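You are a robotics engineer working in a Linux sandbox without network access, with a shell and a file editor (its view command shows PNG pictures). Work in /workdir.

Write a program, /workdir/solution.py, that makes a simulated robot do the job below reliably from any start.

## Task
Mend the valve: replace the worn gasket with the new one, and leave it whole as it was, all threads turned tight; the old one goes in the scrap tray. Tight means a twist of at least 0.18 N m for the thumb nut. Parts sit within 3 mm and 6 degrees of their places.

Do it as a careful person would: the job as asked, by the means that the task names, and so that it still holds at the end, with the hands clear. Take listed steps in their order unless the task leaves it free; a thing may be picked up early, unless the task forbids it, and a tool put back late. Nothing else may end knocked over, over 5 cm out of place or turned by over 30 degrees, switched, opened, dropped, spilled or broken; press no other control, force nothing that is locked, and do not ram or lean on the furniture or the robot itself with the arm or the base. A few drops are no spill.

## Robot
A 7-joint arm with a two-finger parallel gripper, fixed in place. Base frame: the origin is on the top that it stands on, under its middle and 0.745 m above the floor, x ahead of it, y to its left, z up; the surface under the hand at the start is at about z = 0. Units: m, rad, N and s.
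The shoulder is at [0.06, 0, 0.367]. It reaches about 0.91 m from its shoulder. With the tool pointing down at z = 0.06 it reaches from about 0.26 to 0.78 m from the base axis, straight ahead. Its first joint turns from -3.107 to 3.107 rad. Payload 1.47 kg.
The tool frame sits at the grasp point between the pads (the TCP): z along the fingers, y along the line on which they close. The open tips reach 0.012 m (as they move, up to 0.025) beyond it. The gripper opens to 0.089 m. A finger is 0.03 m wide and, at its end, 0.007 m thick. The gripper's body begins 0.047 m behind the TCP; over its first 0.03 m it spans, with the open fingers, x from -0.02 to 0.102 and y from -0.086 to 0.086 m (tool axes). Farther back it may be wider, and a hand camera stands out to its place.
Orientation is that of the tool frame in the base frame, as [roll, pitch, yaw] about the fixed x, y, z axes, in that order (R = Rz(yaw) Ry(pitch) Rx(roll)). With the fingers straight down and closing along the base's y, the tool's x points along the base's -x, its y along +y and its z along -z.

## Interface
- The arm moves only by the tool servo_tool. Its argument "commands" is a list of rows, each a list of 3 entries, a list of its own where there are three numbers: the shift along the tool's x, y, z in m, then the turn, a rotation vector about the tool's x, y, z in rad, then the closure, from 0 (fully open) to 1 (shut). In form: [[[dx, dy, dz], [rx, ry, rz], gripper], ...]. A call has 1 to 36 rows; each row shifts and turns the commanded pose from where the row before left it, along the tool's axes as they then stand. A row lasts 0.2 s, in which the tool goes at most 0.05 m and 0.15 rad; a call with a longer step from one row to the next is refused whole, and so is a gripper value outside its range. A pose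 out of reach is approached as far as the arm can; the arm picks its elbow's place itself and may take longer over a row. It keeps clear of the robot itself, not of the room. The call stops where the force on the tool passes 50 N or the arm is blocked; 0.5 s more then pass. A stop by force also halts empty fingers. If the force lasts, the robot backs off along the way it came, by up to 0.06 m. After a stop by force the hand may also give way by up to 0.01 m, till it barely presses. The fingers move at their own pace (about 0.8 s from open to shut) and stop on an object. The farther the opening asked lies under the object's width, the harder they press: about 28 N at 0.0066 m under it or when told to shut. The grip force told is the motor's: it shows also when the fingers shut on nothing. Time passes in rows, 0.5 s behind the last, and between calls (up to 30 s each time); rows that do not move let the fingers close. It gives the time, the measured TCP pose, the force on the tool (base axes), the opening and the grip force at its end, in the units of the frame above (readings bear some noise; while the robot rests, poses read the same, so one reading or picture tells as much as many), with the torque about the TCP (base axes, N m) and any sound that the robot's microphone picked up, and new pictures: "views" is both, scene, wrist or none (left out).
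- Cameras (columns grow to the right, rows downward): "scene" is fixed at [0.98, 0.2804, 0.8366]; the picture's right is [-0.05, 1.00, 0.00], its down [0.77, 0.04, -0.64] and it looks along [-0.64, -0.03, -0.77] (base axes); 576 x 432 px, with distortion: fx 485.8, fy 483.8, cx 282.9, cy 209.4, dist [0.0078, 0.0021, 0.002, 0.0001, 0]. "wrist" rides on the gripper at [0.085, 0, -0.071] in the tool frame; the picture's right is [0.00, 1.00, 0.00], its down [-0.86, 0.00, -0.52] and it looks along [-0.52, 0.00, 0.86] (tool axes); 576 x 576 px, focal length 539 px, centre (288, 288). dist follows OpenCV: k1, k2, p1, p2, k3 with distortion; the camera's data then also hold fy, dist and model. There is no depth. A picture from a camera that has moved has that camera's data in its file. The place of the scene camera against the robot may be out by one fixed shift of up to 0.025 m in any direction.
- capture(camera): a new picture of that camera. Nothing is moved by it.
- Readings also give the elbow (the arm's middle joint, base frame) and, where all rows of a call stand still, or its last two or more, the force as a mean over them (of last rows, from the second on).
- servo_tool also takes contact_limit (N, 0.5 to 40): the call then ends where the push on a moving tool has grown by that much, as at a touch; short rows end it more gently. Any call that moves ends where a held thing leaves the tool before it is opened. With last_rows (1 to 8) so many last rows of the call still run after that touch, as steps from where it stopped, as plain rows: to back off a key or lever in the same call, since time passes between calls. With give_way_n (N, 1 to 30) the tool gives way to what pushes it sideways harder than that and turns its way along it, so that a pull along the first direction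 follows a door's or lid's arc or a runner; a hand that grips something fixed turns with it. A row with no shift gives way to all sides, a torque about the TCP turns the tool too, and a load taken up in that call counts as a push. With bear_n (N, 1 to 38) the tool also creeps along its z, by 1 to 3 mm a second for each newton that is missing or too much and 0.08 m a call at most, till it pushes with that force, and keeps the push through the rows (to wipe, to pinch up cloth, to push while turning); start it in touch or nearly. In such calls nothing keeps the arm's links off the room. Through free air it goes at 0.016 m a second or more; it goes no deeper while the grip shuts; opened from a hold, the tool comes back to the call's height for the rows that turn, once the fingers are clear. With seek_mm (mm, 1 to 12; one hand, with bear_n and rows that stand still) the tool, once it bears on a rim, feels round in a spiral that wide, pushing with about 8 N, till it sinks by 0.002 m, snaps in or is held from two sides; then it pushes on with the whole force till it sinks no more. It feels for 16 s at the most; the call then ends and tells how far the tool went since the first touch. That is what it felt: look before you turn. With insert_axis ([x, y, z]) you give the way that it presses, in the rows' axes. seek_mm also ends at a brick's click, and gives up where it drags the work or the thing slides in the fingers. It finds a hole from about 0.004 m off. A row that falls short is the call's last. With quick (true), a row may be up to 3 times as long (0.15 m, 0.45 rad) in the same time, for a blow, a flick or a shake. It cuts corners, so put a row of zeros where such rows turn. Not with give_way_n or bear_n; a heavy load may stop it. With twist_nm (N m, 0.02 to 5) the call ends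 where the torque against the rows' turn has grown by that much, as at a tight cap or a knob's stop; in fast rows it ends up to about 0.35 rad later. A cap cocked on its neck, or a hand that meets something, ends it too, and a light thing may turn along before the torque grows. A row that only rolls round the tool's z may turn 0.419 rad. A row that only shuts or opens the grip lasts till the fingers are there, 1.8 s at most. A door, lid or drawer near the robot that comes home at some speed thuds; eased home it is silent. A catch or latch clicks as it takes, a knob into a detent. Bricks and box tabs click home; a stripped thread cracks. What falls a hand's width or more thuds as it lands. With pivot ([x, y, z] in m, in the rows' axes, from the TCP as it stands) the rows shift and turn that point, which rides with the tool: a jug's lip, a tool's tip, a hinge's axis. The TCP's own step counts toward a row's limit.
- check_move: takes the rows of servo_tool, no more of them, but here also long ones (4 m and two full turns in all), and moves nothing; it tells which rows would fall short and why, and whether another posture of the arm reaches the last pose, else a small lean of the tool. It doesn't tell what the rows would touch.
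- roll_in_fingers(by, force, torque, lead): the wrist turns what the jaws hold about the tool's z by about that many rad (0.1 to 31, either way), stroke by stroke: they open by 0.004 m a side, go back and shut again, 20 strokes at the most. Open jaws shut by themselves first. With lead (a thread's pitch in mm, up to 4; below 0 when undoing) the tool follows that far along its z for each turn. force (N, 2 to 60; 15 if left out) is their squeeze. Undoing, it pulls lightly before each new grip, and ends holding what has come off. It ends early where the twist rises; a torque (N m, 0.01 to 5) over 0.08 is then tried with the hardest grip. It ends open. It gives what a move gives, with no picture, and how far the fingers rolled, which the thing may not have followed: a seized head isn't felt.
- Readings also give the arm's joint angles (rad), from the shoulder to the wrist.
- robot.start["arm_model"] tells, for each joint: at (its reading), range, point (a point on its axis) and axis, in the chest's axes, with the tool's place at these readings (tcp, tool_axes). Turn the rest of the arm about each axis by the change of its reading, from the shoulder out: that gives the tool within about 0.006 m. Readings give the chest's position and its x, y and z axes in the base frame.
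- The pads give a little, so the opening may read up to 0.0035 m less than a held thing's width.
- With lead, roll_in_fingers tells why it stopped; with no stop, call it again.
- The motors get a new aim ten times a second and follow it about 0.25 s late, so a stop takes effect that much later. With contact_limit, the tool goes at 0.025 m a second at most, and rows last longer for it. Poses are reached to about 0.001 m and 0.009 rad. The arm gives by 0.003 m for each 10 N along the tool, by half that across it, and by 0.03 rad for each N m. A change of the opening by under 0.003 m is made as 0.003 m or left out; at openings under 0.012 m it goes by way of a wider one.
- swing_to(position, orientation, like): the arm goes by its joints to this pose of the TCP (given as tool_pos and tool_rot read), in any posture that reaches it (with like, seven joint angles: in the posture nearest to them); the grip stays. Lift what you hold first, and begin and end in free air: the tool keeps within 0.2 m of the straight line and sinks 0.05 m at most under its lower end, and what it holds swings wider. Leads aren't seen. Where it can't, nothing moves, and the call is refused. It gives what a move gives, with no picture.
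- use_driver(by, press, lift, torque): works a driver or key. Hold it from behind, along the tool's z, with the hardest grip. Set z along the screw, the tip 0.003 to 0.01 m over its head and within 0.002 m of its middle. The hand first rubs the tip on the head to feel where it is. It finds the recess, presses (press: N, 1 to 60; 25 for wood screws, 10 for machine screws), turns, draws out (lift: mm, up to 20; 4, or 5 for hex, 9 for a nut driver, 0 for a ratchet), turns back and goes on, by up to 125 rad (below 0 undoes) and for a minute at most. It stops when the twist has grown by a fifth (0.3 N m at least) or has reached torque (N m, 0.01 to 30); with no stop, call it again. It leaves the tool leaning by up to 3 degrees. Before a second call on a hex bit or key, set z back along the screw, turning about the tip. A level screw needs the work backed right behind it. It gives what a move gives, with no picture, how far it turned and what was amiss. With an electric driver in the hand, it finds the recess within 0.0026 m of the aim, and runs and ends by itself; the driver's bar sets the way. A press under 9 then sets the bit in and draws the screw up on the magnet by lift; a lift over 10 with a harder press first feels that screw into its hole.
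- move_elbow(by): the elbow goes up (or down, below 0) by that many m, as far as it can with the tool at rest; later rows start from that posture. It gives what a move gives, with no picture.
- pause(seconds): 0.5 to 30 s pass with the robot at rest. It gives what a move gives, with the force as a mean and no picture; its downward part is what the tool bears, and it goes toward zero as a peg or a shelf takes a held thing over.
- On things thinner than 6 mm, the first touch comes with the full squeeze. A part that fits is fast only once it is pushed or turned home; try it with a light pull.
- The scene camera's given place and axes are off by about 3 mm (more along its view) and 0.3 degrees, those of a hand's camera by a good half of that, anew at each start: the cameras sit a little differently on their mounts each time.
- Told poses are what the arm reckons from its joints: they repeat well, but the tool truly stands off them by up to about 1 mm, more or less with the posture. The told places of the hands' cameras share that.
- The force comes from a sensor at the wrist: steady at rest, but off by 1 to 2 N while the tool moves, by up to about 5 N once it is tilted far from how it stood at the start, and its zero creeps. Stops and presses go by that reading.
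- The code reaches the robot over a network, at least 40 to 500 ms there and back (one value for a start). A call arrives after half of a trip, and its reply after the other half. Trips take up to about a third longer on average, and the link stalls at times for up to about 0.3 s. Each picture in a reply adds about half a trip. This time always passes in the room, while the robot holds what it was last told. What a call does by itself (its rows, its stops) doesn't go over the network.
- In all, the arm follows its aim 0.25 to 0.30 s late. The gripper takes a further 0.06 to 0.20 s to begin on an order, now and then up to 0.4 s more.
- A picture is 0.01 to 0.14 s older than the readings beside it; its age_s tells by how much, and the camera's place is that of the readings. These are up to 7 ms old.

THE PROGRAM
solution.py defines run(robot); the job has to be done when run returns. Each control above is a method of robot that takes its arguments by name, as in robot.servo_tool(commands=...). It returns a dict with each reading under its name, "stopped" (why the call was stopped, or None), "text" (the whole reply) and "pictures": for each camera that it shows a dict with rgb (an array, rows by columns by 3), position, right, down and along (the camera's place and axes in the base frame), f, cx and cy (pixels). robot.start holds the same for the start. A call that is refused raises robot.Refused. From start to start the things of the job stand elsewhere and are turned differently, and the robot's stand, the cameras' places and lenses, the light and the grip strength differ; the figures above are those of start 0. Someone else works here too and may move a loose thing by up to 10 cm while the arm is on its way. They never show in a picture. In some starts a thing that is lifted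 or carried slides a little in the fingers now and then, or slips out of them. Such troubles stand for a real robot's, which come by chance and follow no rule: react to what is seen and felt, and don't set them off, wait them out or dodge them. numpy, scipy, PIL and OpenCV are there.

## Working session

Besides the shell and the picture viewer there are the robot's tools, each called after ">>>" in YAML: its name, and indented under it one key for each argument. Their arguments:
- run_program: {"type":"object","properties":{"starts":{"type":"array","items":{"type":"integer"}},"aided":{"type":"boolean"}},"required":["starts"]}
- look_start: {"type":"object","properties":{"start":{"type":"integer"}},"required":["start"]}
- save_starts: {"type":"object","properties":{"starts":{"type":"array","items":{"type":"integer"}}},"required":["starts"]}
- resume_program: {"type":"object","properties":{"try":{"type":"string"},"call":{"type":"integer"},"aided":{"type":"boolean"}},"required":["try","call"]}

Start 0 reads:
time_s: 0.0
tool_pos: [0.1363, 0.4329, 0.3524]
tool_rot: [3.14, 0.0, 3.138]
force: [0.1, 0.0, 0.2]
wrist_torque: [0.01, 0.01, 0.0]
gripper_width: 0.0888
grip_force: 0.2
joint angles: [1.293, -0.117, 0.098, 2.096, 0.014, 1.161, -1.754]
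elbow: [0.0602, 0.018, 0.6642]
chest position: [0.0, 0.0, 0.3669]
chest axes: [[1.0, 0.0, 0.0], [0.0, 1.0, 0.0], [0.0, 0.0, 1.0]]
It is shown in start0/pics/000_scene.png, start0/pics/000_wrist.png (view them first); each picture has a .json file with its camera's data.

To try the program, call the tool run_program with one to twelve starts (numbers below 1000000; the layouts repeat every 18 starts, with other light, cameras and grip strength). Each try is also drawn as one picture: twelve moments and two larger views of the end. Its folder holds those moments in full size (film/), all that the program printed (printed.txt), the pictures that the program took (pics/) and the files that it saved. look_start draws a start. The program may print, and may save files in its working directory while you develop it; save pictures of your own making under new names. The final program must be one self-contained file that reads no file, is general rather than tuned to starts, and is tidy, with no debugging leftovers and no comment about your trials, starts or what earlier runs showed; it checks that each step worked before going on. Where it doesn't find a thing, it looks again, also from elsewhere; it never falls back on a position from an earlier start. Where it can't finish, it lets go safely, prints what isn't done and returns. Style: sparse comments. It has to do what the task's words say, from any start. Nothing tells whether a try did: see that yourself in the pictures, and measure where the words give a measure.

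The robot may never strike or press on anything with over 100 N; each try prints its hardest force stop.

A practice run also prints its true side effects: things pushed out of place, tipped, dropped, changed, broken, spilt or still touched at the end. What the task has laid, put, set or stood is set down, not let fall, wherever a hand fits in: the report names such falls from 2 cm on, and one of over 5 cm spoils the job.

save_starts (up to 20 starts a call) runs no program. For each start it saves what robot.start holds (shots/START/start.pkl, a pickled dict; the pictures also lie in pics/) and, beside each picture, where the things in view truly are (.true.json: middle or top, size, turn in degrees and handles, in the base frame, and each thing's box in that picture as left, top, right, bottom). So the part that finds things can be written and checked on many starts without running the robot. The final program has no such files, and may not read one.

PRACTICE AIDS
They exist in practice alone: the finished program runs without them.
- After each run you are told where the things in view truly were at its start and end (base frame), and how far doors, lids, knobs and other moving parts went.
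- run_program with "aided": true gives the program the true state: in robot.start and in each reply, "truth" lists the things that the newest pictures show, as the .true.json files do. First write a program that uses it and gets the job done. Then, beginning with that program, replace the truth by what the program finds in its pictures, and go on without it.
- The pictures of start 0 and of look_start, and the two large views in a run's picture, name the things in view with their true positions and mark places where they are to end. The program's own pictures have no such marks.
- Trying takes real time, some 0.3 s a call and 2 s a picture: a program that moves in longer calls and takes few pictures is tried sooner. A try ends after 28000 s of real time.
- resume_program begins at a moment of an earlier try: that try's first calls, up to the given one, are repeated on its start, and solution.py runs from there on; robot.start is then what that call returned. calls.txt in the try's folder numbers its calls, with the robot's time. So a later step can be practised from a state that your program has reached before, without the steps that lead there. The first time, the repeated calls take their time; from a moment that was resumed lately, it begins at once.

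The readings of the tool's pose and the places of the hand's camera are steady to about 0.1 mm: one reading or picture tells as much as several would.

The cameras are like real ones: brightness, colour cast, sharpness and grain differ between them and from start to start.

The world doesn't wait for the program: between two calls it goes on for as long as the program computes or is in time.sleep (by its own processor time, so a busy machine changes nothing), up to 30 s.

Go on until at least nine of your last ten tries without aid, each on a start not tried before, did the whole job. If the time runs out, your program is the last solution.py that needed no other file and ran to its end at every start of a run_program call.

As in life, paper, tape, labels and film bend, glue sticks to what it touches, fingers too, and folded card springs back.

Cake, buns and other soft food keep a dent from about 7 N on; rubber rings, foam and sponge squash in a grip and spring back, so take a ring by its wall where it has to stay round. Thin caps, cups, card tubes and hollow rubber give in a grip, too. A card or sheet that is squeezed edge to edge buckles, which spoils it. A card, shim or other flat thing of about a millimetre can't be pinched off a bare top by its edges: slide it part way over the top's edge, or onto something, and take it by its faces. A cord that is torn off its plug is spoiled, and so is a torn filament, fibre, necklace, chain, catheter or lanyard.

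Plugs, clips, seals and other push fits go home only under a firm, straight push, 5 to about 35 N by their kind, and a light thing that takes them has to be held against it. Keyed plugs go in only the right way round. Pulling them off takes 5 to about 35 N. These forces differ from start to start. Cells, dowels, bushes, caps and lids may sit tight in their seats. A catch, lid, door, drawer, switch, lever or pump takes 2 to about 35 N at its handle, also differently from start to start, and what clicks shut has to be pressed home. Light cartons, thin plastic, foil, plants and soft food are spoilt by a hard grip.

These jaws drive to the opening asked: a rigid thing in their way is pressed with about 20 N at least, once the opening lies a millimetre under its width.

```bash
cd /workdir; ls -laR . | head -50; cat start0/pics/*.json; nproc; free -g; python3 -V
```

```text
.:
total 16
drwxr-xr-x  4 agent agent 4096 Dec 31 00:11 .
drwxr-xr-x 22 root  root  4096 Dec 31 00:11 ..
drwxr-xr-x  2 agent agent 4096 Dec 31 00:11 pics
drwxr-xr-x  3 agent agent 4096 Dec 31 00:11 start0

./pics:
total 8
drwxr-xr-x 2 agent agent 4096 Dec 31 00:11 .
drwxr-xr-x 4 agent agent 4096 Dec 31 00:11 ..

./start0:
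total 12
drwxr-xr-x 3 agent agent 4096 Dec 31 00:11 .
drwxr-xr-x 4 agent agent 4096 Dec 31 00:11 ..
drwxr-xr-x 2 agent agent 4096 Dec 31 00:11 pics

./start0/pics:
total 892
drwxr-xr-x 2 agent agent   4096 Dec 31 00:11 .
drwxr-xr-x 3 agent agent   4096 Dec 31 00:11 ..
-rw-r--r-- 1 agent agent    272 Jan  1  1970 000_scene.json
-rw-r--r-- 1 agent agent 391071 Jan  1  1970 000_scene.png
-rw-r--r-- 1 agent agent    191 Jan  1  1970 000_wrist.json
-rw-r--r-- 1 agent agent 500976 Jan  1  1970 000_wrist.png
{"position": [0.98, 0.2804, 0.8366], "right": [-0.0507, 0.9987, 0.0], "down": [0.7658, 0.0389, -0.6419], "along": [-0.6411, -0.0325, -0.7668], "f": 485.8, "cx": 282.9, "cy": 209.4, "fy": 483.8, "dist": [0.0078, 0.0021, 0.002, 0.0001, 0], "model": "radial", "age_s": 0.034}{"position": [0.0515, 0.4336, 0.4238], "right": [0.0041, 1.0, 0.0025], "down": [0.856, -0.0048, 0.5169], "along": [0.5169, -0.0, -0.856], "f": 539.4, "cx": 288.0, "cy": 288.0, "age_s": 0.022}2
               total        used        free      shared  buff/cache   available
Mem:               3           0           3           0           0           3
Swap:              0           0           0
Python 3.13.15
```

View /workdir/start0/pics/000_scene.png

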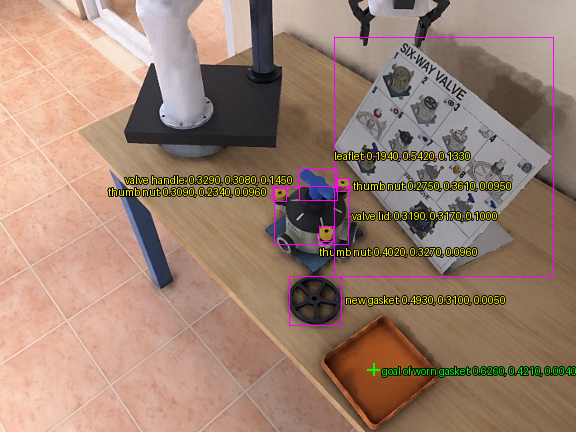

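View /workdir/start0/pics/000_wrist.png

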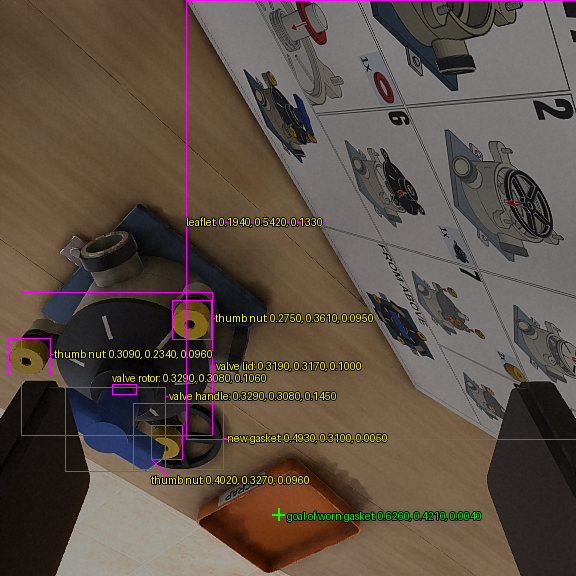

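>>> save_starts:
  starts: [0,1,2,3,4,5,6,7,8,9,10,11,12,13,14,15,16,17]

```text
shots/0: start.pkl, pics/000_scene.true.json, pics/000_wrist.true.json
shots/1: start.pkl, pics/000_scene.true.json, pics/000_wrist.true.json
shots/2: start.pkl, pics/000_scene.true.json, pics/000_wrist.true.json
shots/3: start.pkl, pics/000_scene.true.json, pics/000_wrist.true.json
shots/4: start.pkl, pics/000_scene.true.json, pics/000_wrist.true.json
shots/5: start.pkl, pics/000_scene.true.json, pics/000_wrist.true.json
shots/6: start.pkl, pics/000_scene.true.json, pics/000_wrist.true.json
shots/7: start.pkl, pics/000_scene.true.json, pics/000_wrist.true.json
shots/8: start.pkl, pics/000_scene.true.json, pics/000_wrist.true.json
shots/9: start.pkl, pics/000_scene.true.json, pics/000_wrist.true.json
shots/10: start.pkl, pics/000_scene.true.json, pics/000_wrist.true.json
shots/11: start.pkl, pics/000_scene.true.json, pics/000_wrist.true.json
shots/12: start.pkl, pics/000_scene.true.json, pics/000_wrist.true.json
shots/13: start.pkl, pics/000_scene.true.json, pics/000_wrist.true.json
shots/14: start.pkl, pics/000_scene.true.json, pics/000_wrist.true.json
shots/15: start.pkl, pics/000_scene.true.json, pics/000_wrist.true.json
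shots/16: start.pkl, pics/000_scene.true.json, pics/000_wrist.true.json
shots/17: start.pkl, pics/000_scene.true.json, pics/000_wrist.true.json
```

```bash
cd /workdir; ls -R shots | head -30; cat shots/0/pics/*.true.json; python3 -c "
import pickle
d=pickle.load(open('shots/0/start.pkl','rb'))
for k,v in d.items():
    if k!='pictures': print(k,v)
    else:
        for c,p in v.items(): print(c,{a:(b if a!='rgb' else b.shape) for a,b in p.items()})
"
```

```text
shots:
0
1
10
11
12
13
14
15
16
17
2
3
4
5
6
7
8
9

shots/0:
pics
start.pkl

shots/0/pics:
000_scene.json
000_scene.png
000_scene.true.json
000_wrist.json
000_wrist.png
{"time_s": 0.0, "things": [{"name": "new gasket", "centre": [0.493, 0.31, 0.005], "size": [0.1, 0.095, 0.009], "yaw": -9.0, "tilt": 0, "foot_top_z": [0.0, 0.009], "box": [289, 276, 341, 325]}, {"name": "valve rotor", "centre": [0.329, 0.308, 0.106], "size": [0.1, 0.1, 0.085], "yaw": 45.0, "tilt": 0, "foot_top_z": [0.063, 0.148]}, {"name": "valve lid", "centre": [0.319, 0.317, 0.1], "size": [0.156, 0.15, 0.04], "yaw": 45.0, "tilt": 0, "foot_top_z": [0.08, 0.12], "box": [274, 186, 348, 244]}, {"name": "thumb nut", "centre": [0.275, 0.361, 0.095], "size": [0.026, 0.026, 0.019], "yaw": 45.0, "tilt": 0, "foot_top_z": [0.086, 0.105], "box": [336, 178, 349, 191]}, {"name": "thumb nut", "centre": [0.309, 0.234, 0.096], "size": [0.026, 0.026, 0.019], "yaw": 45.0, "tilt": 0, "foot_top_z": [0.086, 0.105], "box": [273, 188, 286, 201]}, {"name": "thumb nut", "centre": [0.402, 0.327, 0.096], "size": [0.026, 0.026, 0.019], "yaw": 45.0, "tilt": 0, "foot_top_z": [0.086, 0.105], "box": [319, 226, 333, 241]}, {"name": "valve handle", "centre": [0.329, 0.308, 0.145], "size": [0.084, 0.03, 0.035], "yaw": 45.0, "tilt": 0, "foot_top_z": [0.128, 0.163], "box": [299, 168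, 337, 200]}, {"name": "valve scrap", "top": [0.626, 0.421, 0.004], "size": [0.144, 0.134], "yaw": -52.0}, {"name": "leaflet", "centre": [0.194, 0.542, 0.133], "size": [0.42, 0.193, 0.265], "yaw": 30.0, "tilt": 0, "foot_top_z": [0.0, 0.265], "box": [334, 37, 553, 276]}]}{"time_s": 0.0, "things": [{"name": "new gasket", "centre": [0.493, 0.31, 0.005], "size": [0.1, 0.095, 0.009], "yaw": -9.0, "tilt": 0, "foot_top_z": [0.0, 0.009], "box": [133, 403, 223, 469]}, {"name": "valve rotor", "centre": [0.329, 0.308, 0.106], "size": [0.1, 0.1, 0.085], "yaw": 45.0, "tilt": 0, "foot_top_z": [0.063, 0.148], "box": [112, 384, 136, 394]}, {"name": "valve lid", "centre": [0.319, 0.317, 0.1], "size": [0.156, 0.15, 0.04], "yaw": 45.0, "tilt": 0, "foot_top_z": [0.08, 0.12], "box": [21, 292, 212, 435]}, {"name": "thumb nut", "centre": [0.275, 0.361, 0.095], "size": [0.026, 0.026, 0.019], "yaw": 45.0, "tilt": 0, "foot_top_z": [0.086, 0.105], "box": [172, 300, 211, 339]}, {"name": "thumb nut", "centre": [0.309, 0.234, 0.096], "size": [0.026, 0.026, 0.019], "yaw": 45.0, "tilt": 0, "foot_top_z": [0.086, 0.105], "box": [8, 338, 50, 375]}, {"name": "thumb nut", "centre": [0.402, 0.327, 0.096], "size": [0.026, 0.026, 0.019], "yaw": 45.0, "tilt": 0, "foot_top_z": [0.086, 0.105], "box": [151, 425, 182, 459]}, {"name": "valve handle", "centre": [0.329, 0.308, 0.145], "size": [0.084, 0.03, 0.035], "yaw": 45.0, "tilt": 0, "foot_top_z": [0.128, 0.163], "box": [65, 387, 165, 471]}, {"name": "valve scrap", "top": [0.626, 0.421, 0.004], "size": [0.144, 0.134], "yaw": -52.0}, {"name": "leaflet", "centre": [0.194, 0.542, 0.133], "size": [0.42, 0.193, 0.265], "yaw": 30.0, "tilt": 0, "foot_top_z": [0.0, 0.265], "box": [186, 0, 576, 439]}]}stopped None
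text time_s: 0.0
tool_pos: [0.1363, 0.4329, 0.3524]
tool_rot: [3.14, 0.0, 3.138]
force: [0.1, 0.0, 0.2]
wrist_torque: [0.01, 0.01, 0.0]
gripper_width: 0.0888
grip_force: 0.2
joint angles: [1.293, -0.117, 0.098, 2.096, 0.014, 1.161, -1.754]
elbow: [0.0602, 0.018, 0.6642]
chest position: [0.0, 0.0, 0.3669]
chest axes: [[1.0, 0.0, 0.0], [0.0, 1.0, 0.0], [0.0, 0.0, 1.0]]
time_s 0.0
tool_pos [0.1363, 0.4329, 0.3524]
tool_rot [3.14, 0.0, 3.138]
force [0.1, 0.0, 0.2]
wrist_torque [0.01, 0.01, 0.0]
gripper_width 0.0888
grip_force 0.2
joint angles [1.293, -0.117, 0.098, 2.096, 0.014, 1.161, -1.754]
elbow [0.0602, 0.018, 0.6642]
chest position [0.0, 0.0, 0.3669]
chest axes [[1.0, 0.0, 0.0], [0.0, 1.0, 0.0], [0.0, 0.0, 1.0]]
scene {'position': array([0.98  , 0.2804, 0.8366]), 'right': array([-0.0507,  0.9987,  0.    ]), 'down': array([ 0.7658,  0.0389, -0.6419]), 'along': array([-0.6411, -0.0325, -0.7668]), 'f': 485.8, 'cx': 282.9, 'cy': 209.4, 'fy': 483.8, 'dist': array([0.0078, 0.0021, 0.002 , 0.0001, 0.    ]), 'model': 'radial', 'age_s': 0.034, 'rgb': (432, 576, 3)}
wrist {'position': array([0.0515, 0.4336, 0.4238]), 'right': array([0.0041, 1.    , 0.0025]), 'down': array([ 0.856 , -0.0048,  0.5169]), 'along': array([ 0.5169, -0.    , -0.856 ]), 'f': 539.4, 'cx': 288.0, 'cy': 288.0, 'age_s': 0.022, 'rgb': (576, 576, 3)}
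arm_model {'at': [1.29294, -0.11729, 0.09809, 2.09597, 0.01361, 1.16082, -1.75388], 'range': [[-3.05433, 3.05433], [-2.02458, 2.05949], [-3.05433, 3.05433], [-0.05236, 3.15905], [-3.05433, 3.05433], [-1.65806, 3.10669], [-3.05433, 3.05433]], 'point': [[0.06, 0.0, 0.0], [0.06, 0.0, 0.0], [0.0506, -0.033, 0.291], [0.0599, 0.0183, 0.2971], [0.1226, 0.3577, 0.2322], [0.1226, 0.3577, 0.2322], [0.1366, 0.4325, 0.1353]], 'axis': [[0.0, 0.0, 1.0], [-0.9616, 0.2744, 0.0], [-0.0321, -0.1125, 0.9931], [-0.9837, 0.1796, -0.0115], [0.1693, 0.902, -0.3972], [-0.9828, 0.1849, 0.0011], [-0.0008, 0.0017, -1.0]], 'slides': [False, False, False, False, False, False, False], 'tcp': [0.1364, 0.4328, -0.0145], 'tool_axes': [[-1.0, 0.0029, 0.0008], [0.0029, 1.0, 0.0017], [-0.0008, 0.0017, -1.0]]}
```

```bash
cd /workdir; python3 -c "
import json,pickle
for i in range(18):
    t=json.load(open(f'shots/{i}/pics/000_scene.true.json'))
    d=pickle.load(open(f'shots/{i}/start.pkl','rb'))
    print(i,d['tool_pos'],d['tool_rot'],d['pictures']['scene']['position'],d['pictures']['scene']['f'],d['pictures']['wrist']['f'], d['joint angles'])
    for x in t['things']: print('   ',x['name'],x.get('centre',x.get('top')),x['size'],x['yaw'],x.get('foot_top_z'))
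" > all.txt; head -70 all.txt; grep -v '^ ' all.txt
python3 -c "
from PIL import Image
for k in range(3):
    im=Image.new('RGB',(576*3,432*2))
    for j in range(6):
        im.paste(Image.open(f'shots/{k*6+j}/pics/000_scene.png'),((j%3)*576,(j//3)*432))
    im.save(f'pics/scenes{k}.png')
    im=Image.new('RGB',(576*3,576*2))
    for j in range(6):
        im.paste(Image.open(f'shots/{k*6+j}/pics/000_wrist.png'),((j%3)*576,(j//3)*576))
    im.save(f'pics/wrists{k}.png')
"
```

```text
0 [0.1363, 0.4329, 0.3524] [3.14, 0.0, 3.138] [0.98   0.2804 0.8366] 485.8 539.4 [1.293, -0.117, 0.098, 2.096, 0.014, 1.161, -1.754]
    new gasket [0.493, 0.31, 0.005] [0.1, 0.095, 0.009] -9.0 [0.0, 0.009]
    valve rotor [0.329, 0.308, 0.106] [0.1, 0.1, 0.085] 45.0 [0.063, 0.148]
    valve lid [0.319, 0.317, 0.1] [0.156, 0.15, 0.04] 45.0 [0.08, 0.12]
    thumb nut [0.275, 0.361, 0.095] [0.026, 0.026, 0.019] 45.0 [0.086, 0.105]
    thumb nut [0.309, 0.234, 0.096] [0.026, 0.026, 0.019] 45.0 [0.086, 0.105]
    thumb nut [0.402, 0.327, 0.096] [0.026, 0.026, 0.019] 45.0 [0.086, 0.105]
    valve handle [0.329, 0.308, 0.145] [0.084, 0.03, 0.035] 45.0 [0.128, 0.163]
    valve scrap [0.626, 0.421, 0.004] [0.144, 0.134] -52.0 None
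    leaflet [0.194, 0.542, 0.133] [0.42, 0.193, 0.265] 30.0 [0.0, 0.265]
1 [0.3834, 0.3719, 0.3609] [3.141, 0.0, 3.14] [1.2878 0.5963 0.9351] 593.2 539.4 [0.764, 0.058, 0.093, 1.876, -0.005, 1.21, -2.281]
    new gasket [0.381, 0.471, 0.005] [0.1, 0.095, 0.009] -51.0 [0.0, 0.009]
    valve lid [0.213, 0.353, 0.1] [0.156, 0.15, 0.04] 45.0 [0.08, 0.12]
    thumb nut [0.169, 0.397, 0.095] [0.026, 0.026, 0.019] 45.0 [0.086, 0.105]
    thumb nut [0.203, 0.269, 0.096] [0.026, 0.026, 0.019] 45.0 [0.086, 0.105]
    thumb nut [0.296, 0.363, 0.096] [0.026, 0.026, 0.019] 45.0 [0.086, 0.105]
    valve handle [0.223, 0.343, 0.145] [0.084, 0.03, 0.035] 45.0 [0.128, 0.163]
    valve scrap [0.435, 0.647, 0.004] [0.144, 0.134] 45.0 None
2 [0.4162, 0.2954, 0.3434] [3.142, -0.002, -3.141] [ 0.3498 -0.2811  0.6824] 559.6 539.4 [0.592, -0.033, 0.099, 2.03, 0.003, 1.145, -2.452]
    new gasket [0.266, 0.534, 0.005] [0.1, 0.095, 0.009] 135.0 [0.0, 0.009]
    valve rotor [0.223, 0.343, 0.106] [0.1, 0.1, 0.085] 45.0 [0.063, 0.148]
    valve lid [0.213, 0.353, 0.1] [0.156, 0.15, 0.04] 45.0 [0.08, 0.12]
    thumb nut [0.169, 0.397, 0.095] [0.026, 0.026, 0.019] 45.0 [0.086, 0.105]
    thumb nut [0.203, 0.269, 0.096] [0.026, 0.026, 0.019] 45.0 [0.086, 0.105]
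    thumb nut [0.296, 0.363, 0.096] [0.026, 0.026, 0.019] 45.0 [0.086, 0.105]
    valve handle [0.223, 0.343, 0.145] [0.084, 0.03, 0.035] 45.0 [0.128, 0.163]
    valve scrap [0.435, 0.647, 0.004] [0.144, 0.134] 45.0 None
3 [0.1825, 0.3506, 0.4114] [3.141, 0.0, -3.141] [0.9962 0.3595 0.7962] 593.2 539.4 [1.124, -0.368, 0.093, 2.162, 0.033, 1.346, -1.939]
    new gasket [0.386, 0.32, 0.005] [0.1, 0.095, 0.009] -60.0 [0.0, 0.009]
    valve lid [0.213, 0.282, 0.1] [0.156, 0.15, 0.04] 45.0 [0.08, 0.12]
    thumb nut [0.169, 0.326, 0.095] [0.026, 0.026, 0.019] 45.0 [0.086, 0.105]
    thumb nut [0.203, 0.199, 0.096] [0.026, 0.026, 0.019] 45.0 [0.086, 0.105]
    thumb nut [0.296, 0.292, 0.096] [0.026, 0.026, 0.019] 45.0 [0.086, 0.105]
    valve handle [0.223, 0.272, 0.145] [0.084, 0.03, 0.035] 45.0 [0.128, 0.163]
    valve scrap [0.435, 0.576, 0.004] [0.144, 0.134] 45.0 None
    leaflet [-0.02, 0.464, 0.133] [0.42, 0.193, 0.265] 31.0 [0.0, 0.265]
4 [0.3865, 0.3682, 0.3884] [3.142, 0.0, -3.142] [1.3714 0.5329 0.8748] 593.2 539.4 [0.721, 0.045, 0.127, 1.812, -0.007, 1.285, -2.292]
    new gasket [0.459, 0.361, 0.005] [0.1, 0.095, 0.009] 85.0 [0.0, 0.009]
    valve lid [0.248, 0.317, 0.1] [0.156, 0.15, 0.04] 45.0 [0.08, 0.12]
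    thumb nut [0.204, 0.361, 0.095] [0.026, 0.026, 0.019] 45.0 [0.086, 0.105]
    thumb nut [0.238, 0.234, 0.096] [0.026, 0.026, 0.019] 45.0 [0.086, 0.105]
    thumb nut [0.332, 0.327, 0.096] [0.026, 0.026, 0.019] 45.0 [0.086, 0.105]
    valve handle [0.258, 0.308, 0.145] [0.084, 0.03, 0.035] 45.0 [0.128, 0.163]
    valve scrap [0.47, 0.612, 0.004] [0.144, 0.134] 45.0 None
5 [0.0945, -0.4132, 0.3785] [3.141, 0.0, -3.142] [ 0.3749 -0.9042  0.8176] 578.0 539.4 [-1.566, -0.213, 0.07, 2.117, 0.016, 1.237, 1.639]
    new gasket [0.383, -0.334, 0.005] [0.1, 0.095, 0.009] 57.0 [0.0, 0.009]
    valve lid [0.247, -0.178, 0.1] [0.156, 0.15, 0.04] -45.0 [0.08, 0.12]
    thumb nut [0.291, -0.134, 0.095] [0.026, 0.026, 0.019] -45.0 [0.086, 0.105]
    thumb nut [0.164, -0.168, 0.096] [0.026, 0.026, 0.019] -45.0 [0.086, 0.105]
    thumb nut [0.257, -0.261, 0.096] [0.026, 0.026, 0.019] -45.0 [0.086, 0.105]
    valve handle [0.237, -0.187, 0.145] [0.084, 0.03, 0.035] -45.0 [0.128, 0.163]
    valve scrap [0.541, -0.399, 0.004] [0.144, 0.134] -45.0 None
6 [0.387, 0.2536, 0.3789] [3.142, 0.0, -3.141] [ 0.4023 -0.1756  0.871 ] 554.2 539.4 [0.702, -0.215, -0.038, 2.119, -0.009, 1.239, -2.473]
    new gasket [0.204, 0.383, 0.005] [0.1, 0.095, 0.009] 159.0 [0.0, 0.009]
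    valve lid [0.284, 0.282, 0.1] [0.156, 0.15, 0.04] 45.0 [0.08, 0.12]
    thumb nut [0.24, 0.326, 0.095] [0.026, 0.026, 0.019] 45.0 [0.086, 0.105]
    thumb nut [0.274, 0.199, 0.096] [0.026, 0.026, 0.019] 45.0 [0.086, 0.105]
    thumb nut [0.367, 0.292, 0.096] [0.026, 0.026, 0.019] 45.0 [0.086, 0.105]
    valve handle [0.293, 0.272, 0.145] [0.084, 0.03, 0.035] 45.0 [0.128, 0.163]
    valve scrap [0.506, 0.576, 0.004] [0.144, 0.134] 45.0 None
7 [0.3705, 0.1272, 0.3802] [3.141, 0.002, 3.139] [ 0.2729 -0.282   0.6084] 593.2 539.4 [1.189, -0.63, -0.625, 2.332, -0.361, 1.356, -2.4]
    new gasket [0.383, 0.368, 0.005] [0.1, 0.095, 0.009] 11.0 [0.0, 0.009]
    valve rotor [0.223, 0.272, 0.106] [0.1, 0.1, 0.085] 45.0 [0.063, 0.148]
    valve lid [0.213, 0.282, 0.1] [0.156, 0.15, 0.04] 45.0 [0.08, 0.12]
    thumb nut [0.169, 0.326, 0.095] [0.026, 0.026, 0.019] 45.0 [0.086, 0.105]
    thumb nut [0.203, 0.199, 0.096] [0.026, 0.026, 0.019] 45.0 [0.086, 0.105]
    thumb nut [0.296, 0.292, 0.096] [0.026, 0.026, 0.019] 45.0 [0.086, 0.105]
    valve handle [0.223, 0.272, 0.145] [0.084, 0.03, 0.035] 45.0 [0.128, 0.163]
    valve scrap [0.435, 0.576, 0.004] [0.144, 0.134] 45.0 None
8 [0.3607, 0.2895, 0.3912] [-3.142, 0.0, 3.14] [ 0.9232 -0.3404  0.7779] 575.0 539.4 [0.705, -0.206, 0.056, 2.075, 0.012, 1.274, -2.384]
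0 [0.1363, 0.4329, 0.3524] [3.14, 0.0, 3.138] [0.98   0.2804 0.8366] 485.8 539.4 [1.293, -0.117, 0.098, 2.096, 0.014, 1.161, -1.754]
1 [0.3834, 0.3719, 0.3609] [3.141, 0.0, 3.14] [1.2878 0.5963 0.9351] 593.2 539.4 [0.764, 0.058, 0.093, 1.876, -0.005, 1.21, -2.281]
2 [0.4162, 0.2954, 0.3434] [3.142, -0.002, -3.141] [ 0.3498 -0.2811  0.6824] 559.6 539.4 [0.592, -0.033, 0.099, 2.03, 0.003, 1.145, -2.452]
3 [0.1825, 0.3506, 0.4114] [3.141, 0.0, -3.141] [0.9962 0.3595 0.7962] 593.2 539.4 [1.124, -0.368, 0.093, 2.162, 0.033, 1.346, -1.939]
4 [0.3865, 0.3682, 0.3884] [3.142, 0.0, -3.142] [1.3714 0.5329 0.8748] 593.2 539.4 [0.721, 0.045, 0.127, 1.812, -0.007, 1.285, -2.292]
5 [0.0945, -0.4132, 0.3785] [3.141, 0.0, -3.142] [ 0.3749 -0.9042  0.8176] 578.0 539.4 [-1.566, -0.213, 0.07, 2.117, 0.016, 1.237, 1.639]
6 [0.387, 0.2536, 0.3789] [3.142, 0.0, -3.141] [ 0.4023 -0.1756  0.871 ] 554.2 539.4 [0.702, -0.215, -0.038, 2.119, -0.009, 1.239, -2.473]
7 [0.3705, 0.1272, 0.3802] [3.141, 0.002, 3.139] [ 0.2729 -0.282   0.6084] 593.2 539.4 [1.189, -0.63, -0.625, 2.332, -0.361, 1.356, -2.4]
8 [0.3607, 0.2895, 0.3912] [-3.142, 0.0, 3.14] [ 0.9232 -0.3404  0.7779] 575.0 539.4 [0.705, -0.206, 0.056, 2.075, 0.012, 1.274, -2.384]
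9 [0.1881, -0.4211, 0.4178] [-3.141, 0.002, -3.142] [ 0.6932 -0.8972  0.6727] 490.8 539.4 [-1.316, -0.134, 0.037, 1.927, 0.007, 1.349, 1.861]
10 [0.34, 0.1332, 0.413] [-3.138, 0.0, 3.14] [1.0089 0.5947 0.7844] 533.5 539.4 [1.012, -0.648, -0.414, 2.309, -0.248, 1.443, -2.433]
11 [0.4113, -0.2128, 0.3868] [3.141, 0.0, 3.141] [ 1.0814 -0.6973  0.7359] 593.2 539.4 [-0.937, -0.246, 0.353, 2.108, 0.089, 1.264, 2.52]
12 [0.3875, 0.2534, 0.4302] [-3.142, 0.0, 3.14] [1.0572 0.455  0.7083] 593.2 539.4 [0.716, -0.222, -0.051, 1.977, -0.012, 1.384, -2.47]
13 [0.3993, 0.2988, 0.354] [-3.142, 0.0, -3.141] [1.0884 0.6521 0.659 ] 562.1 539.4 [0.628, -0.075, 0.093, 2.047, 0.007, 1.169, -2.424]
14 [0.2296, 0.3381, 0.4295] [-3.14, -0.002, 3.138] [0.9906 0.2645 0.7775] 579.9 539.4 [0.969, -0.342, 0.113, 2.087, 0.04, 1.396, -2.07]
15 [0.3304, -0.2326, 0.4238] [3.141, 0.0, 3.141] [ 1.4782 -0.4278  0.9838] 593.2 539.4 [-0.651, -0.415, -0.049, 2.166, -0.019, 1.391, 2.45]
16 [0.4563, 0.0773, 0.3288] [-3.141, 0.0, 3.14] [1.0059 0.2984 0.7674] 593.2 539.4 [1.583, -0.691, -1.155, 2.224, -0.649, 1.304, -2.41]
17 [0.3685, 0.1327, 0.378] [3.142, 0.0, 3.14] [1.0902 0.3526 0.7021] 593.2 539.4 [1.199, -0.625, -0.625, 2.337, -0.358, 1.349, -2.388]
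```

View /workdir/pics/scenes0.png

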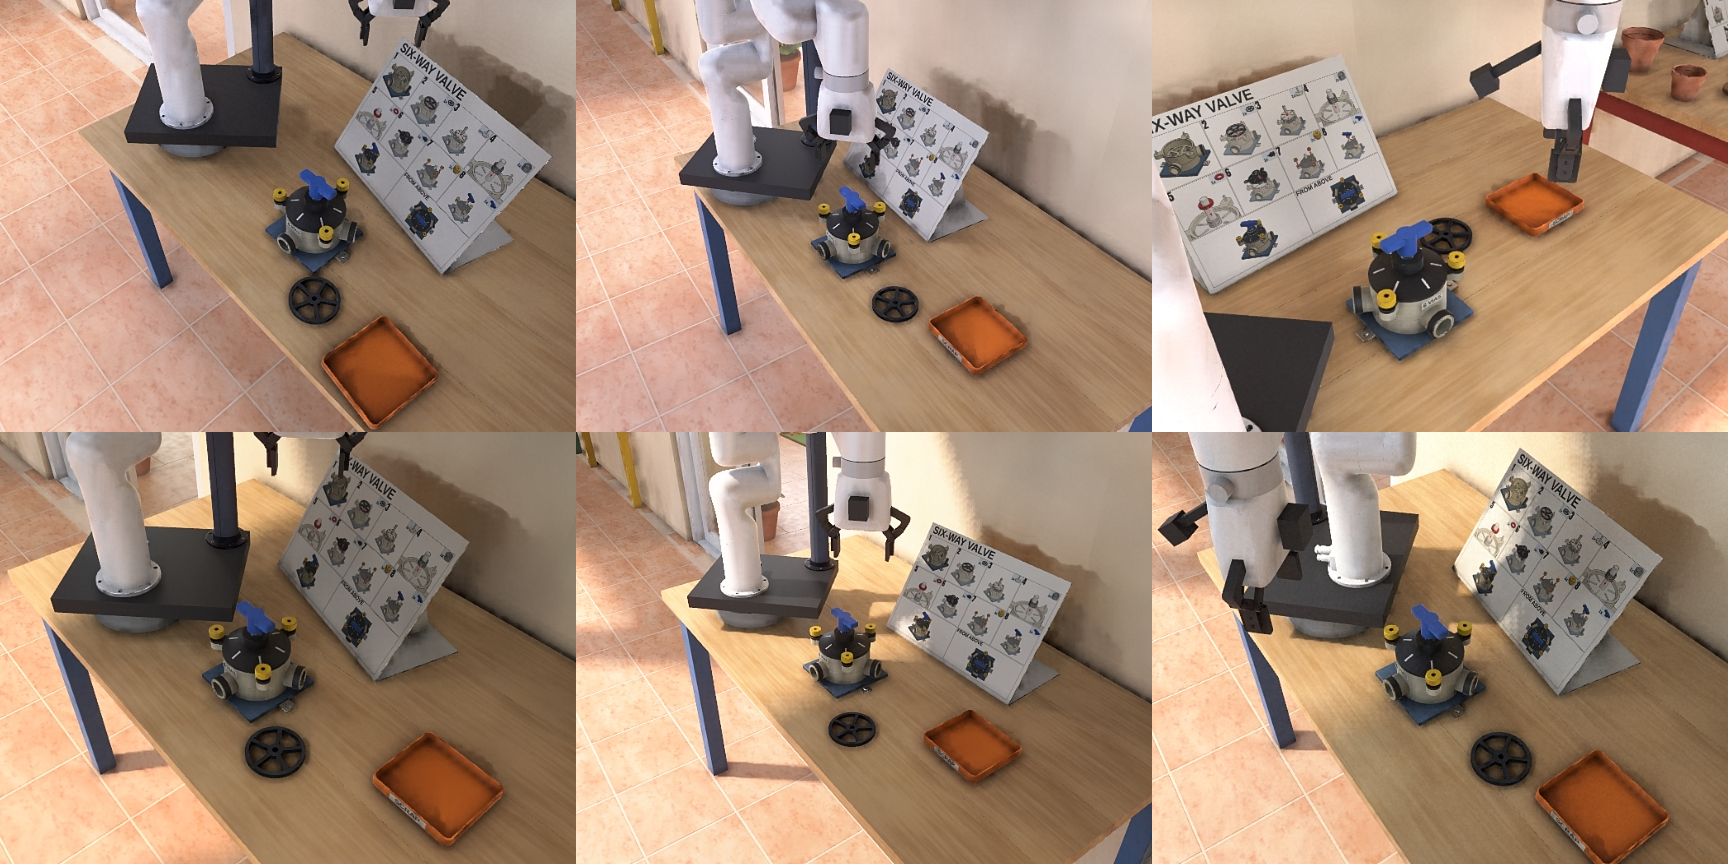

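View /workdir/pics/scenes1.png

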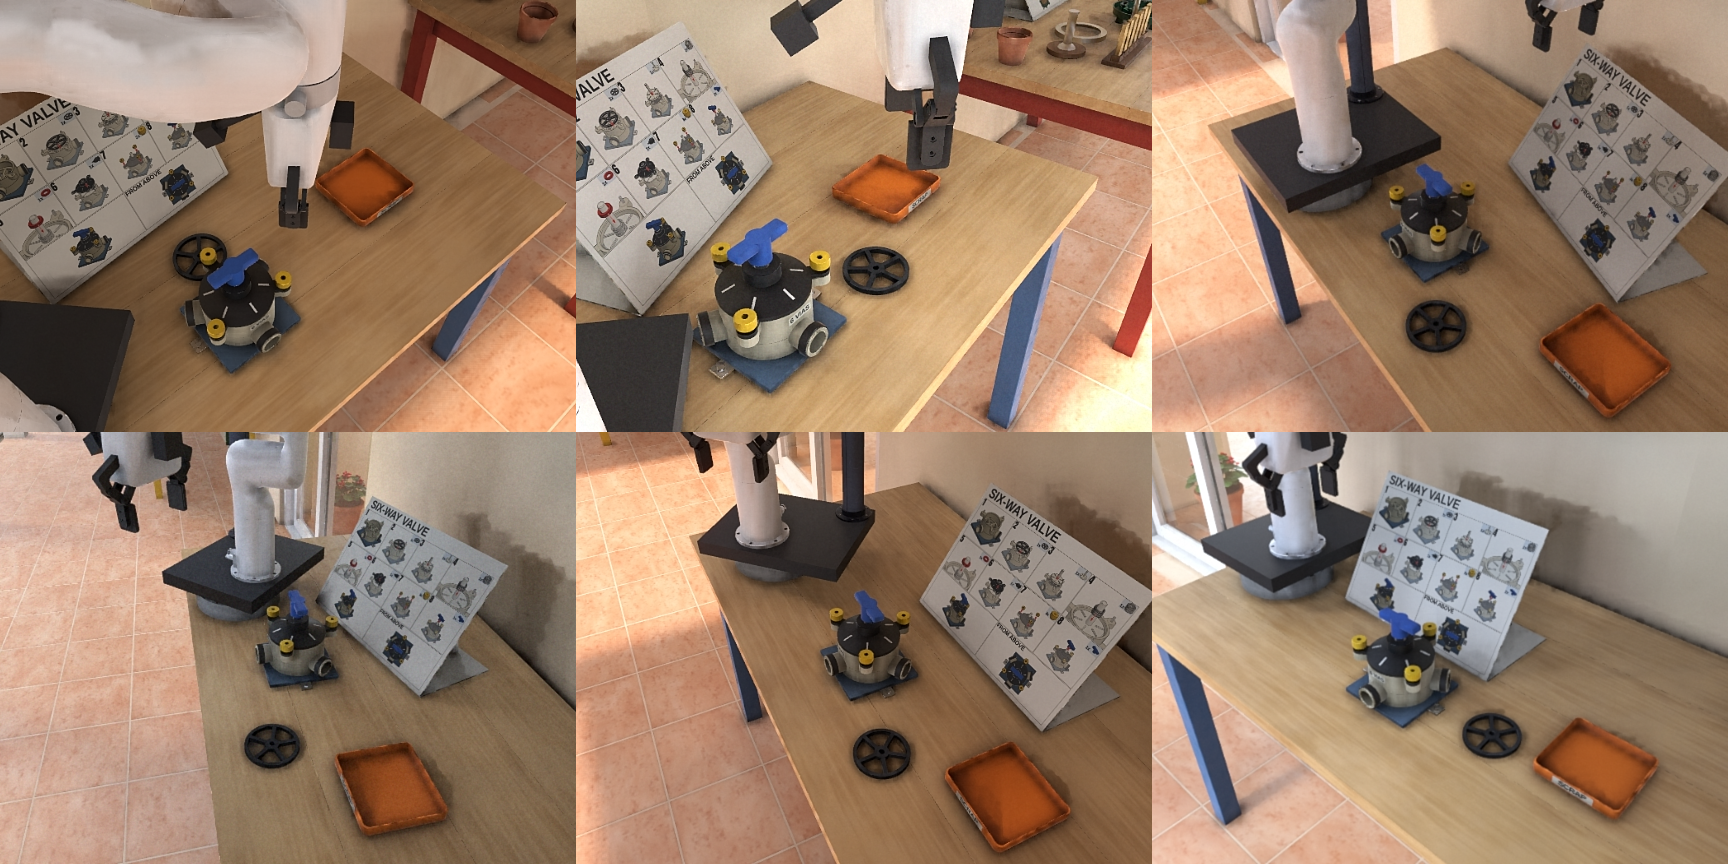

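View /workdir/pics/scenes2.png

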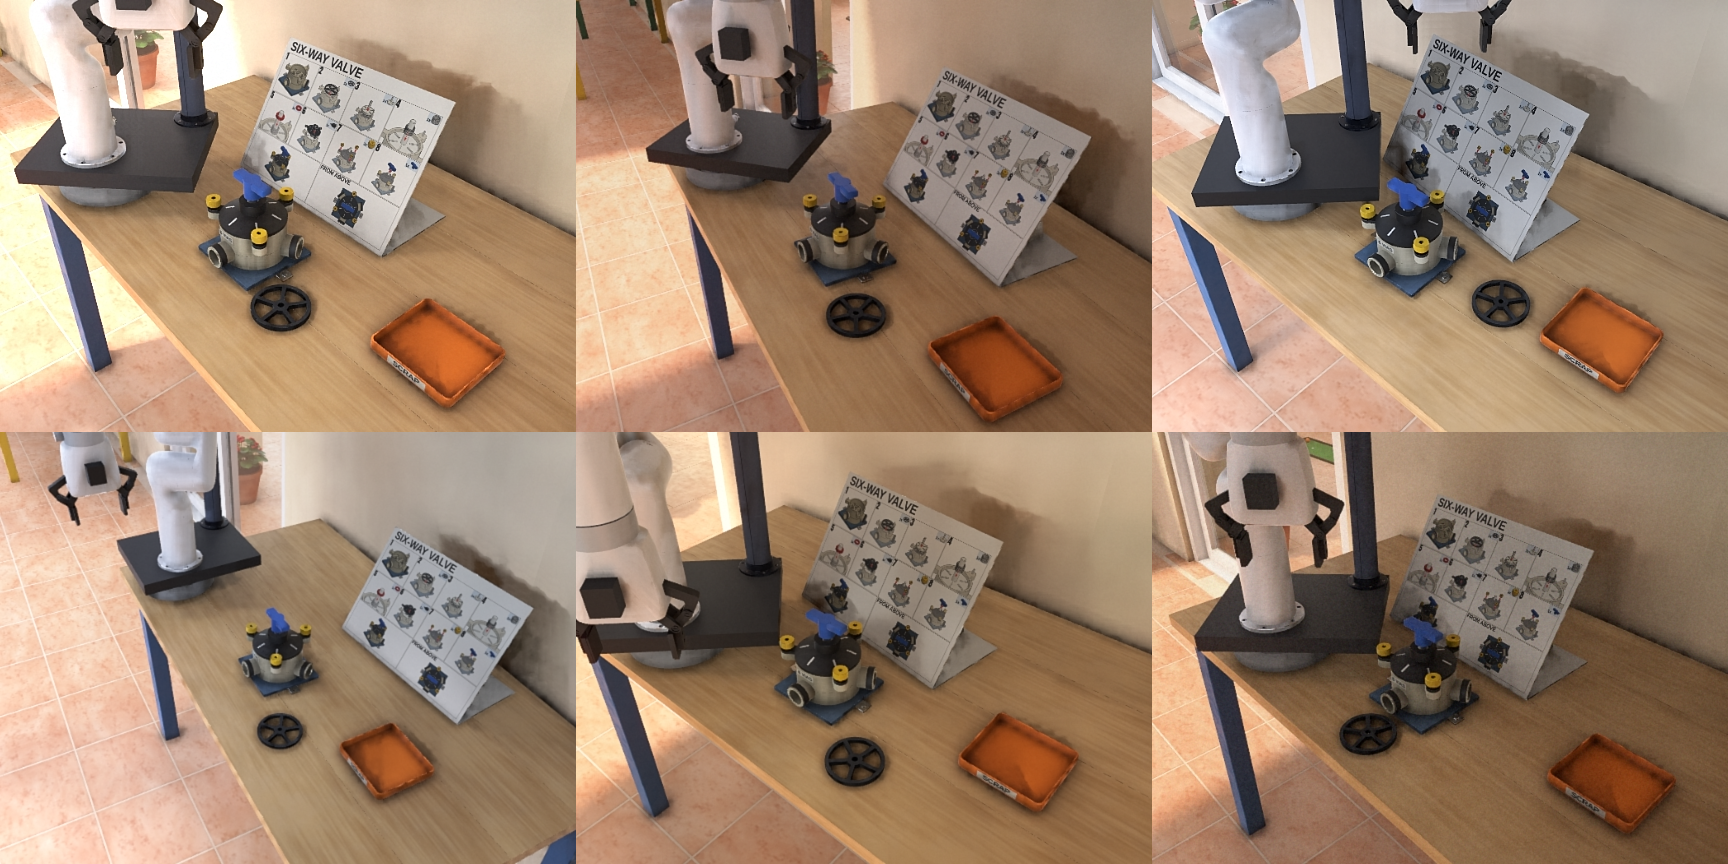

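```bash
cd /workdir; python3 -c "
import json,pickle
for i in range(18):
    t={}
    for c in ['scene','wrist']:
        for x in json.load(open(f'shots/{i}/pics/000_{c}.true.json'))['things']: t[x['name']]=x
    print(i,*[(k[-6:],t[k].get('centre',t[k].get('top'))[:2],t[k]['yaw']) for k in ['valve handle','new gasket','valve scrap','leaflet'] if k in t])
"
cat > lib.py <<'EOF'
import numpy as np
from scipy.spatial.transform import Rotation as Rot

def rot(rpy): return Rot.from_euler('xyz', rpy).as_matrix()
def down(yaw):
    """tool z down, tool x at the heading yaw"""
    c, s = np.cos(yaw), np.sin(yaw)
    return np.array([[c, s, 0], [s, -c, 0], [0, 0, -1.0]])

class Arm:
    def __init__(self, robot):
        self.r = robot
        self.last = robot.start
        self.g = 0.0
    @property
    def p(self): return np.array(self.last['tool_pos'], float)
    @property
    def R(self): return rot(self.last['tool_rot'])
    def rows(self, p, R, g, step=0.04, turn=0.14):
        p0, R0 = self.p, self.R
        rv = Rot.from_matrix(R0.T @ R).as_rotvec()
        n = int(max(1, np.ceil(np.linalg.norm(p - p0) / step), np.ceil(np.linalg.norm(rv) / turn)))
        rows = []
        Rk = R0
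        for k in range(n):
            rows.append([list(Rk.T @ (p - p0) / n), list(rv / n), g])
            Rk = Rk @ Rot.from_rotvec(rv / n).as_matrix()
        return rows
    def go(self, p, R=None, g=None, step=0.04, **kw):
        if g is not None: self.g = g
        R = self.R if R is None else R
        rows = self.rows(np.array(p, float), R, self.g, step)
        while rows:
            self.last = self.r.servo_tool(commands=rows[:36], **kw)
            rows = rows[36:]
            if self.last['stopped']: print('STOP', self.last['stopped']); break
        return self.last
EOF
cat > t1.py <<'EOF'
def look_pose(campos, target, up=np.array([0,0,1.0])):
    a = target - campos; a /= np.linalg.norm(a)
    r = np.cross(a, up); r /= np.linalg.norm(r)
    d = np.cross(a, r)
    C = np.array([r, d, a]).T
    T = np.array([[0, 1, 0], [-0.856, 0, -0.517], [-0.517, 0, 0.856]]).T
    R = C @ T.T
    R = Rot.from_matrix(R).as_matrix()
    return campos - R @ np.array([0.085, 0, -0.071]), R

def run(robot):
    A = Arm(robot)
    T = {t['name']: t for t in robot.start['truth']}
    print(robot.start['truth'])
    L = np.array(T['leaflet']['centre']); y = np.radians(T['leaflet']['yaw'])
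    ex = np.array([np.cos(y), np.sin(y), 0]); ey = np.array([-np.sin(y), np.cos(y), 0])
    nrm = -ey * 0.8 + np.array([0, 0, 0.6])
    upv = ey * 0.6 + np.array([0, 0, 0.8])
    for u, v, d in [(0,0.02,0.36),(-0.1, 0.05, 0.22), (0.1, 0.05, 0.22), (0.1, -0.04, 0.24), (-0.1, -0.04, 0.24)]:
        tgt = L + ex * u + upv * v
        n2 = -ey*0.65+np.array([0,0,0.76])
        p, R = look_pose(tgt + n2 * d, tgt)
        print(p)
        try:
            A.last = robot.swing_to(position=list(p), orientation=list(Rot.from_matrix(R).as_euler('xyz')))
            print(A.last['text'])
        except robot.Refused as e:
            print('ref', e); continue
        robot.capture(camera='wrist')
EOF
cat lib.py t1.py > solution.py
```

```text
0 ('handle', [0.329, 0.308], 45.0) ('gasket', [0.493, 0.31], -9.0) (' scrap', [0.626, 0.421], -52.0) ('eaflet', [0.194, 0.542], 30.0)
1 ('handle', [0.223, 0.343], 45.0) ('gasket', [0.381, 0.471], -51.0) (' scrap', [0.435, 0.647], 45.0)
2 ('handle', [0.223, 0.343], 45.0) ('gasket', [0.266, 0.534], 135.0) (' scrap', [0.435, 0.647], 45.0)
3 ('handle', [0.223, 0.272], 45.0) ('gasket', [0.386, 0.32], -60.0) (' scrap', [0.435, 0.576], 45.0) ('eaflet', [-0.02, 0.464], 31.0)
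4 ('handle', [0.258, 0.308], 45.0) ('gasket', [0.459, 0.361], 85.0) (' scrap', [0.47, 0.612], 45.0)
5 ('handle', [0.237, -0.187], -45.0) ('gasket', [0.383, -0.334], 57.0) (' scrap', [0.541, -0.399], -45.0)
6 ('handle', [0.293, 0.272], 45.0) ('gasket', [0.204, 0.383], 159.0) (' scrap', [0.506, 0.576], 45.0)
7 ('handle', [0.223, 0.272], 45.0) ('gasket', [0.383, 0.368], 11.0) (' scrap', [0.435, 0.576], 45.0)
8 ('handle', [0.3, 0.085], 0.0) ('gasket', [0.463, -0.026], 171.0) (' scrap', [0.665, 0.15], 0.0) ('eaflet', [0.421, 0.4], -14.0)
9 ('handle', [0.272, -0.152], -45.0) ('gasket', [0.364, -0.388], 171.0) (' scrap', [0.576, -0.364], -45.0)
10 ('handle', [0.294, 0.343], 45.0) ('gasket', [0.493, 0.435], -135.0) (' scrap', [0.506, 0.647], 45.0)
11 ('handle', [0.5, -0.115], 0.0) ('gasket', [0.699, -0.102], 40.0) (' scrap', [0.865, -0.05], 0.0) ('eaflet', [0.399, 0.108], -2.0)
12 ('handle', [0.223, 0.343], 45.0) ('gasket', [0.362, 0.405], 87.0) (' scrap', [0.435, 0.647], 45.0)
13 ('handle', [0.258, 0.378], 45.0) ('gasket', [0.419, 0.452], 143.0) (' scrap', [0.47, 0.682], 45.0)
14 ('handle', [0.223, 0.272], 45.0) ('gasket', [0.35, 0.426], 151.0) (' scrap', [0.435, 0.576], 45.0) ('eaflet', [0.026, 0.416], 36.0)
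15 ('handle', [0.5, 0.085], 0.0) ('gasket', [0.687, -0.006], -159.0) (' scrap', [0.865, 0.15], 0.0)
16 ('handle', [0.187, 0.308], 45.0) ('gasket', [0.377, 0.343], -36.0) (' scrap', [0.4, 0.612], 45.0)
17 ('handle', [0.187, 0.308], 45.0) ('gasket', [0.294, 0.215], -46.0) (' scrap', [0.4, 0.612], 45.0)
```

>>> run_program:
  starts: [15]
  aided: true

```text
start 15: the program crashed; ended at 0 s after 0 calls; force stops 0; side effects: none; picture: runs/002_start15/film.png
truly, at the start (base frame, m): new gasket middle [0.687, -0.006, 0.005], turned -159.0 degrees; valve lid middle [0.5, 0.099, 0.1], turned 0.0 degrees; thumb nut middle [0.5, 0.161, 0.095], turned 0.0 degrees; thumb nut middle [0.434, 0.047, 0.096], turned 0.0 degrees; thumb nut middle [0.566, 0.047, 0.096], turned 0.0 degrees; valve handle middle [0.5, 0.085, 0.145], turned 0.0 degrees; valve scrap top [0.865, 0.15, 0.004], turned 0.0 degrees
truly, at the end (base frame, m): new gasket middle [0.687, -0.006, 0.005], turned -159.0 degrees; valve lid middle [0.5, 0.099, 0.1], turned 0.0 degrees; thumb nut middle [0.5, 0.161, 0.095], turned 0.0 degrees; thumb nut middle [0.434, 0.047, 0.096], turned 0.0 degrees; thumb nut middle [0.566, 0.047, 0.096], turned 0.0 degrees; valve handle middle [0.5, 0.085, 0.145], turned 0.0 degrees; valve scrap top [0.865, 0.15, 0.004], turned 0.0 degrees
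[{'name': 'new gasket', 'centre': [0.687, -0.006, 0.005], 'size': [0.1, 0.095, 0.009], 'yaw': -159.0, 'tilt': 0, 'foot_top_z': [0.0, 0.009]}, {'name': 'valve lid', 'centre': [0.5, 0.099, 0.1], 'size': [0.156, 0.15, 0.04], 'yaw': 0.0, 'tilt': 0, 'foot_top_z': [0.08, 0.12]}, {'name': 'thumb nut', 'centre': [0.5, 0.161, 0.095], 'size': [0.026, 0.026, 0.019], 'yaw': 0.0, 'tilt': 0, 'foot_top_z': [0.086, 0.105]}, {'name': 'thumb nut', 'centre': [0.434, 0.047, 0.096], 'size': [0.026, 0.026, 0.019], 'yaw': 0.0, 'tilt': 0, 'foot_top_z': [0.086, 0.105]}, {'name': 'thumb nut', 'centre': [0.566, 0.047, 0.096], 'size': [0.026, 0.026, 0.019], 'yaw': 0.0, 'tilt': 0, 'foot_top_z': [0.086, 0.105]}, {'name': 'valve handle', 'centre': [0.5, 0.085, 0.145], 'size': [0.084, 0.03, 0.035], 'yaw': 0.0, 'tilt': 0, 'foot_top_z': [0.128, 0.163]}, {'name': 'valve scrap', 'top': [0.865, 0.15, 0.004], 'size': [0.144, 0.134], 'yaw': 0.0}]
Traceback (most recent call last):
  File "solution.py", line 52, in run
    L = np.array(T['leaflet']['centre']); y = np.radians(T['leaflet']['yaw'])
                 ~^^^^^^^^^^^
KeyError: 'leaflet'
```

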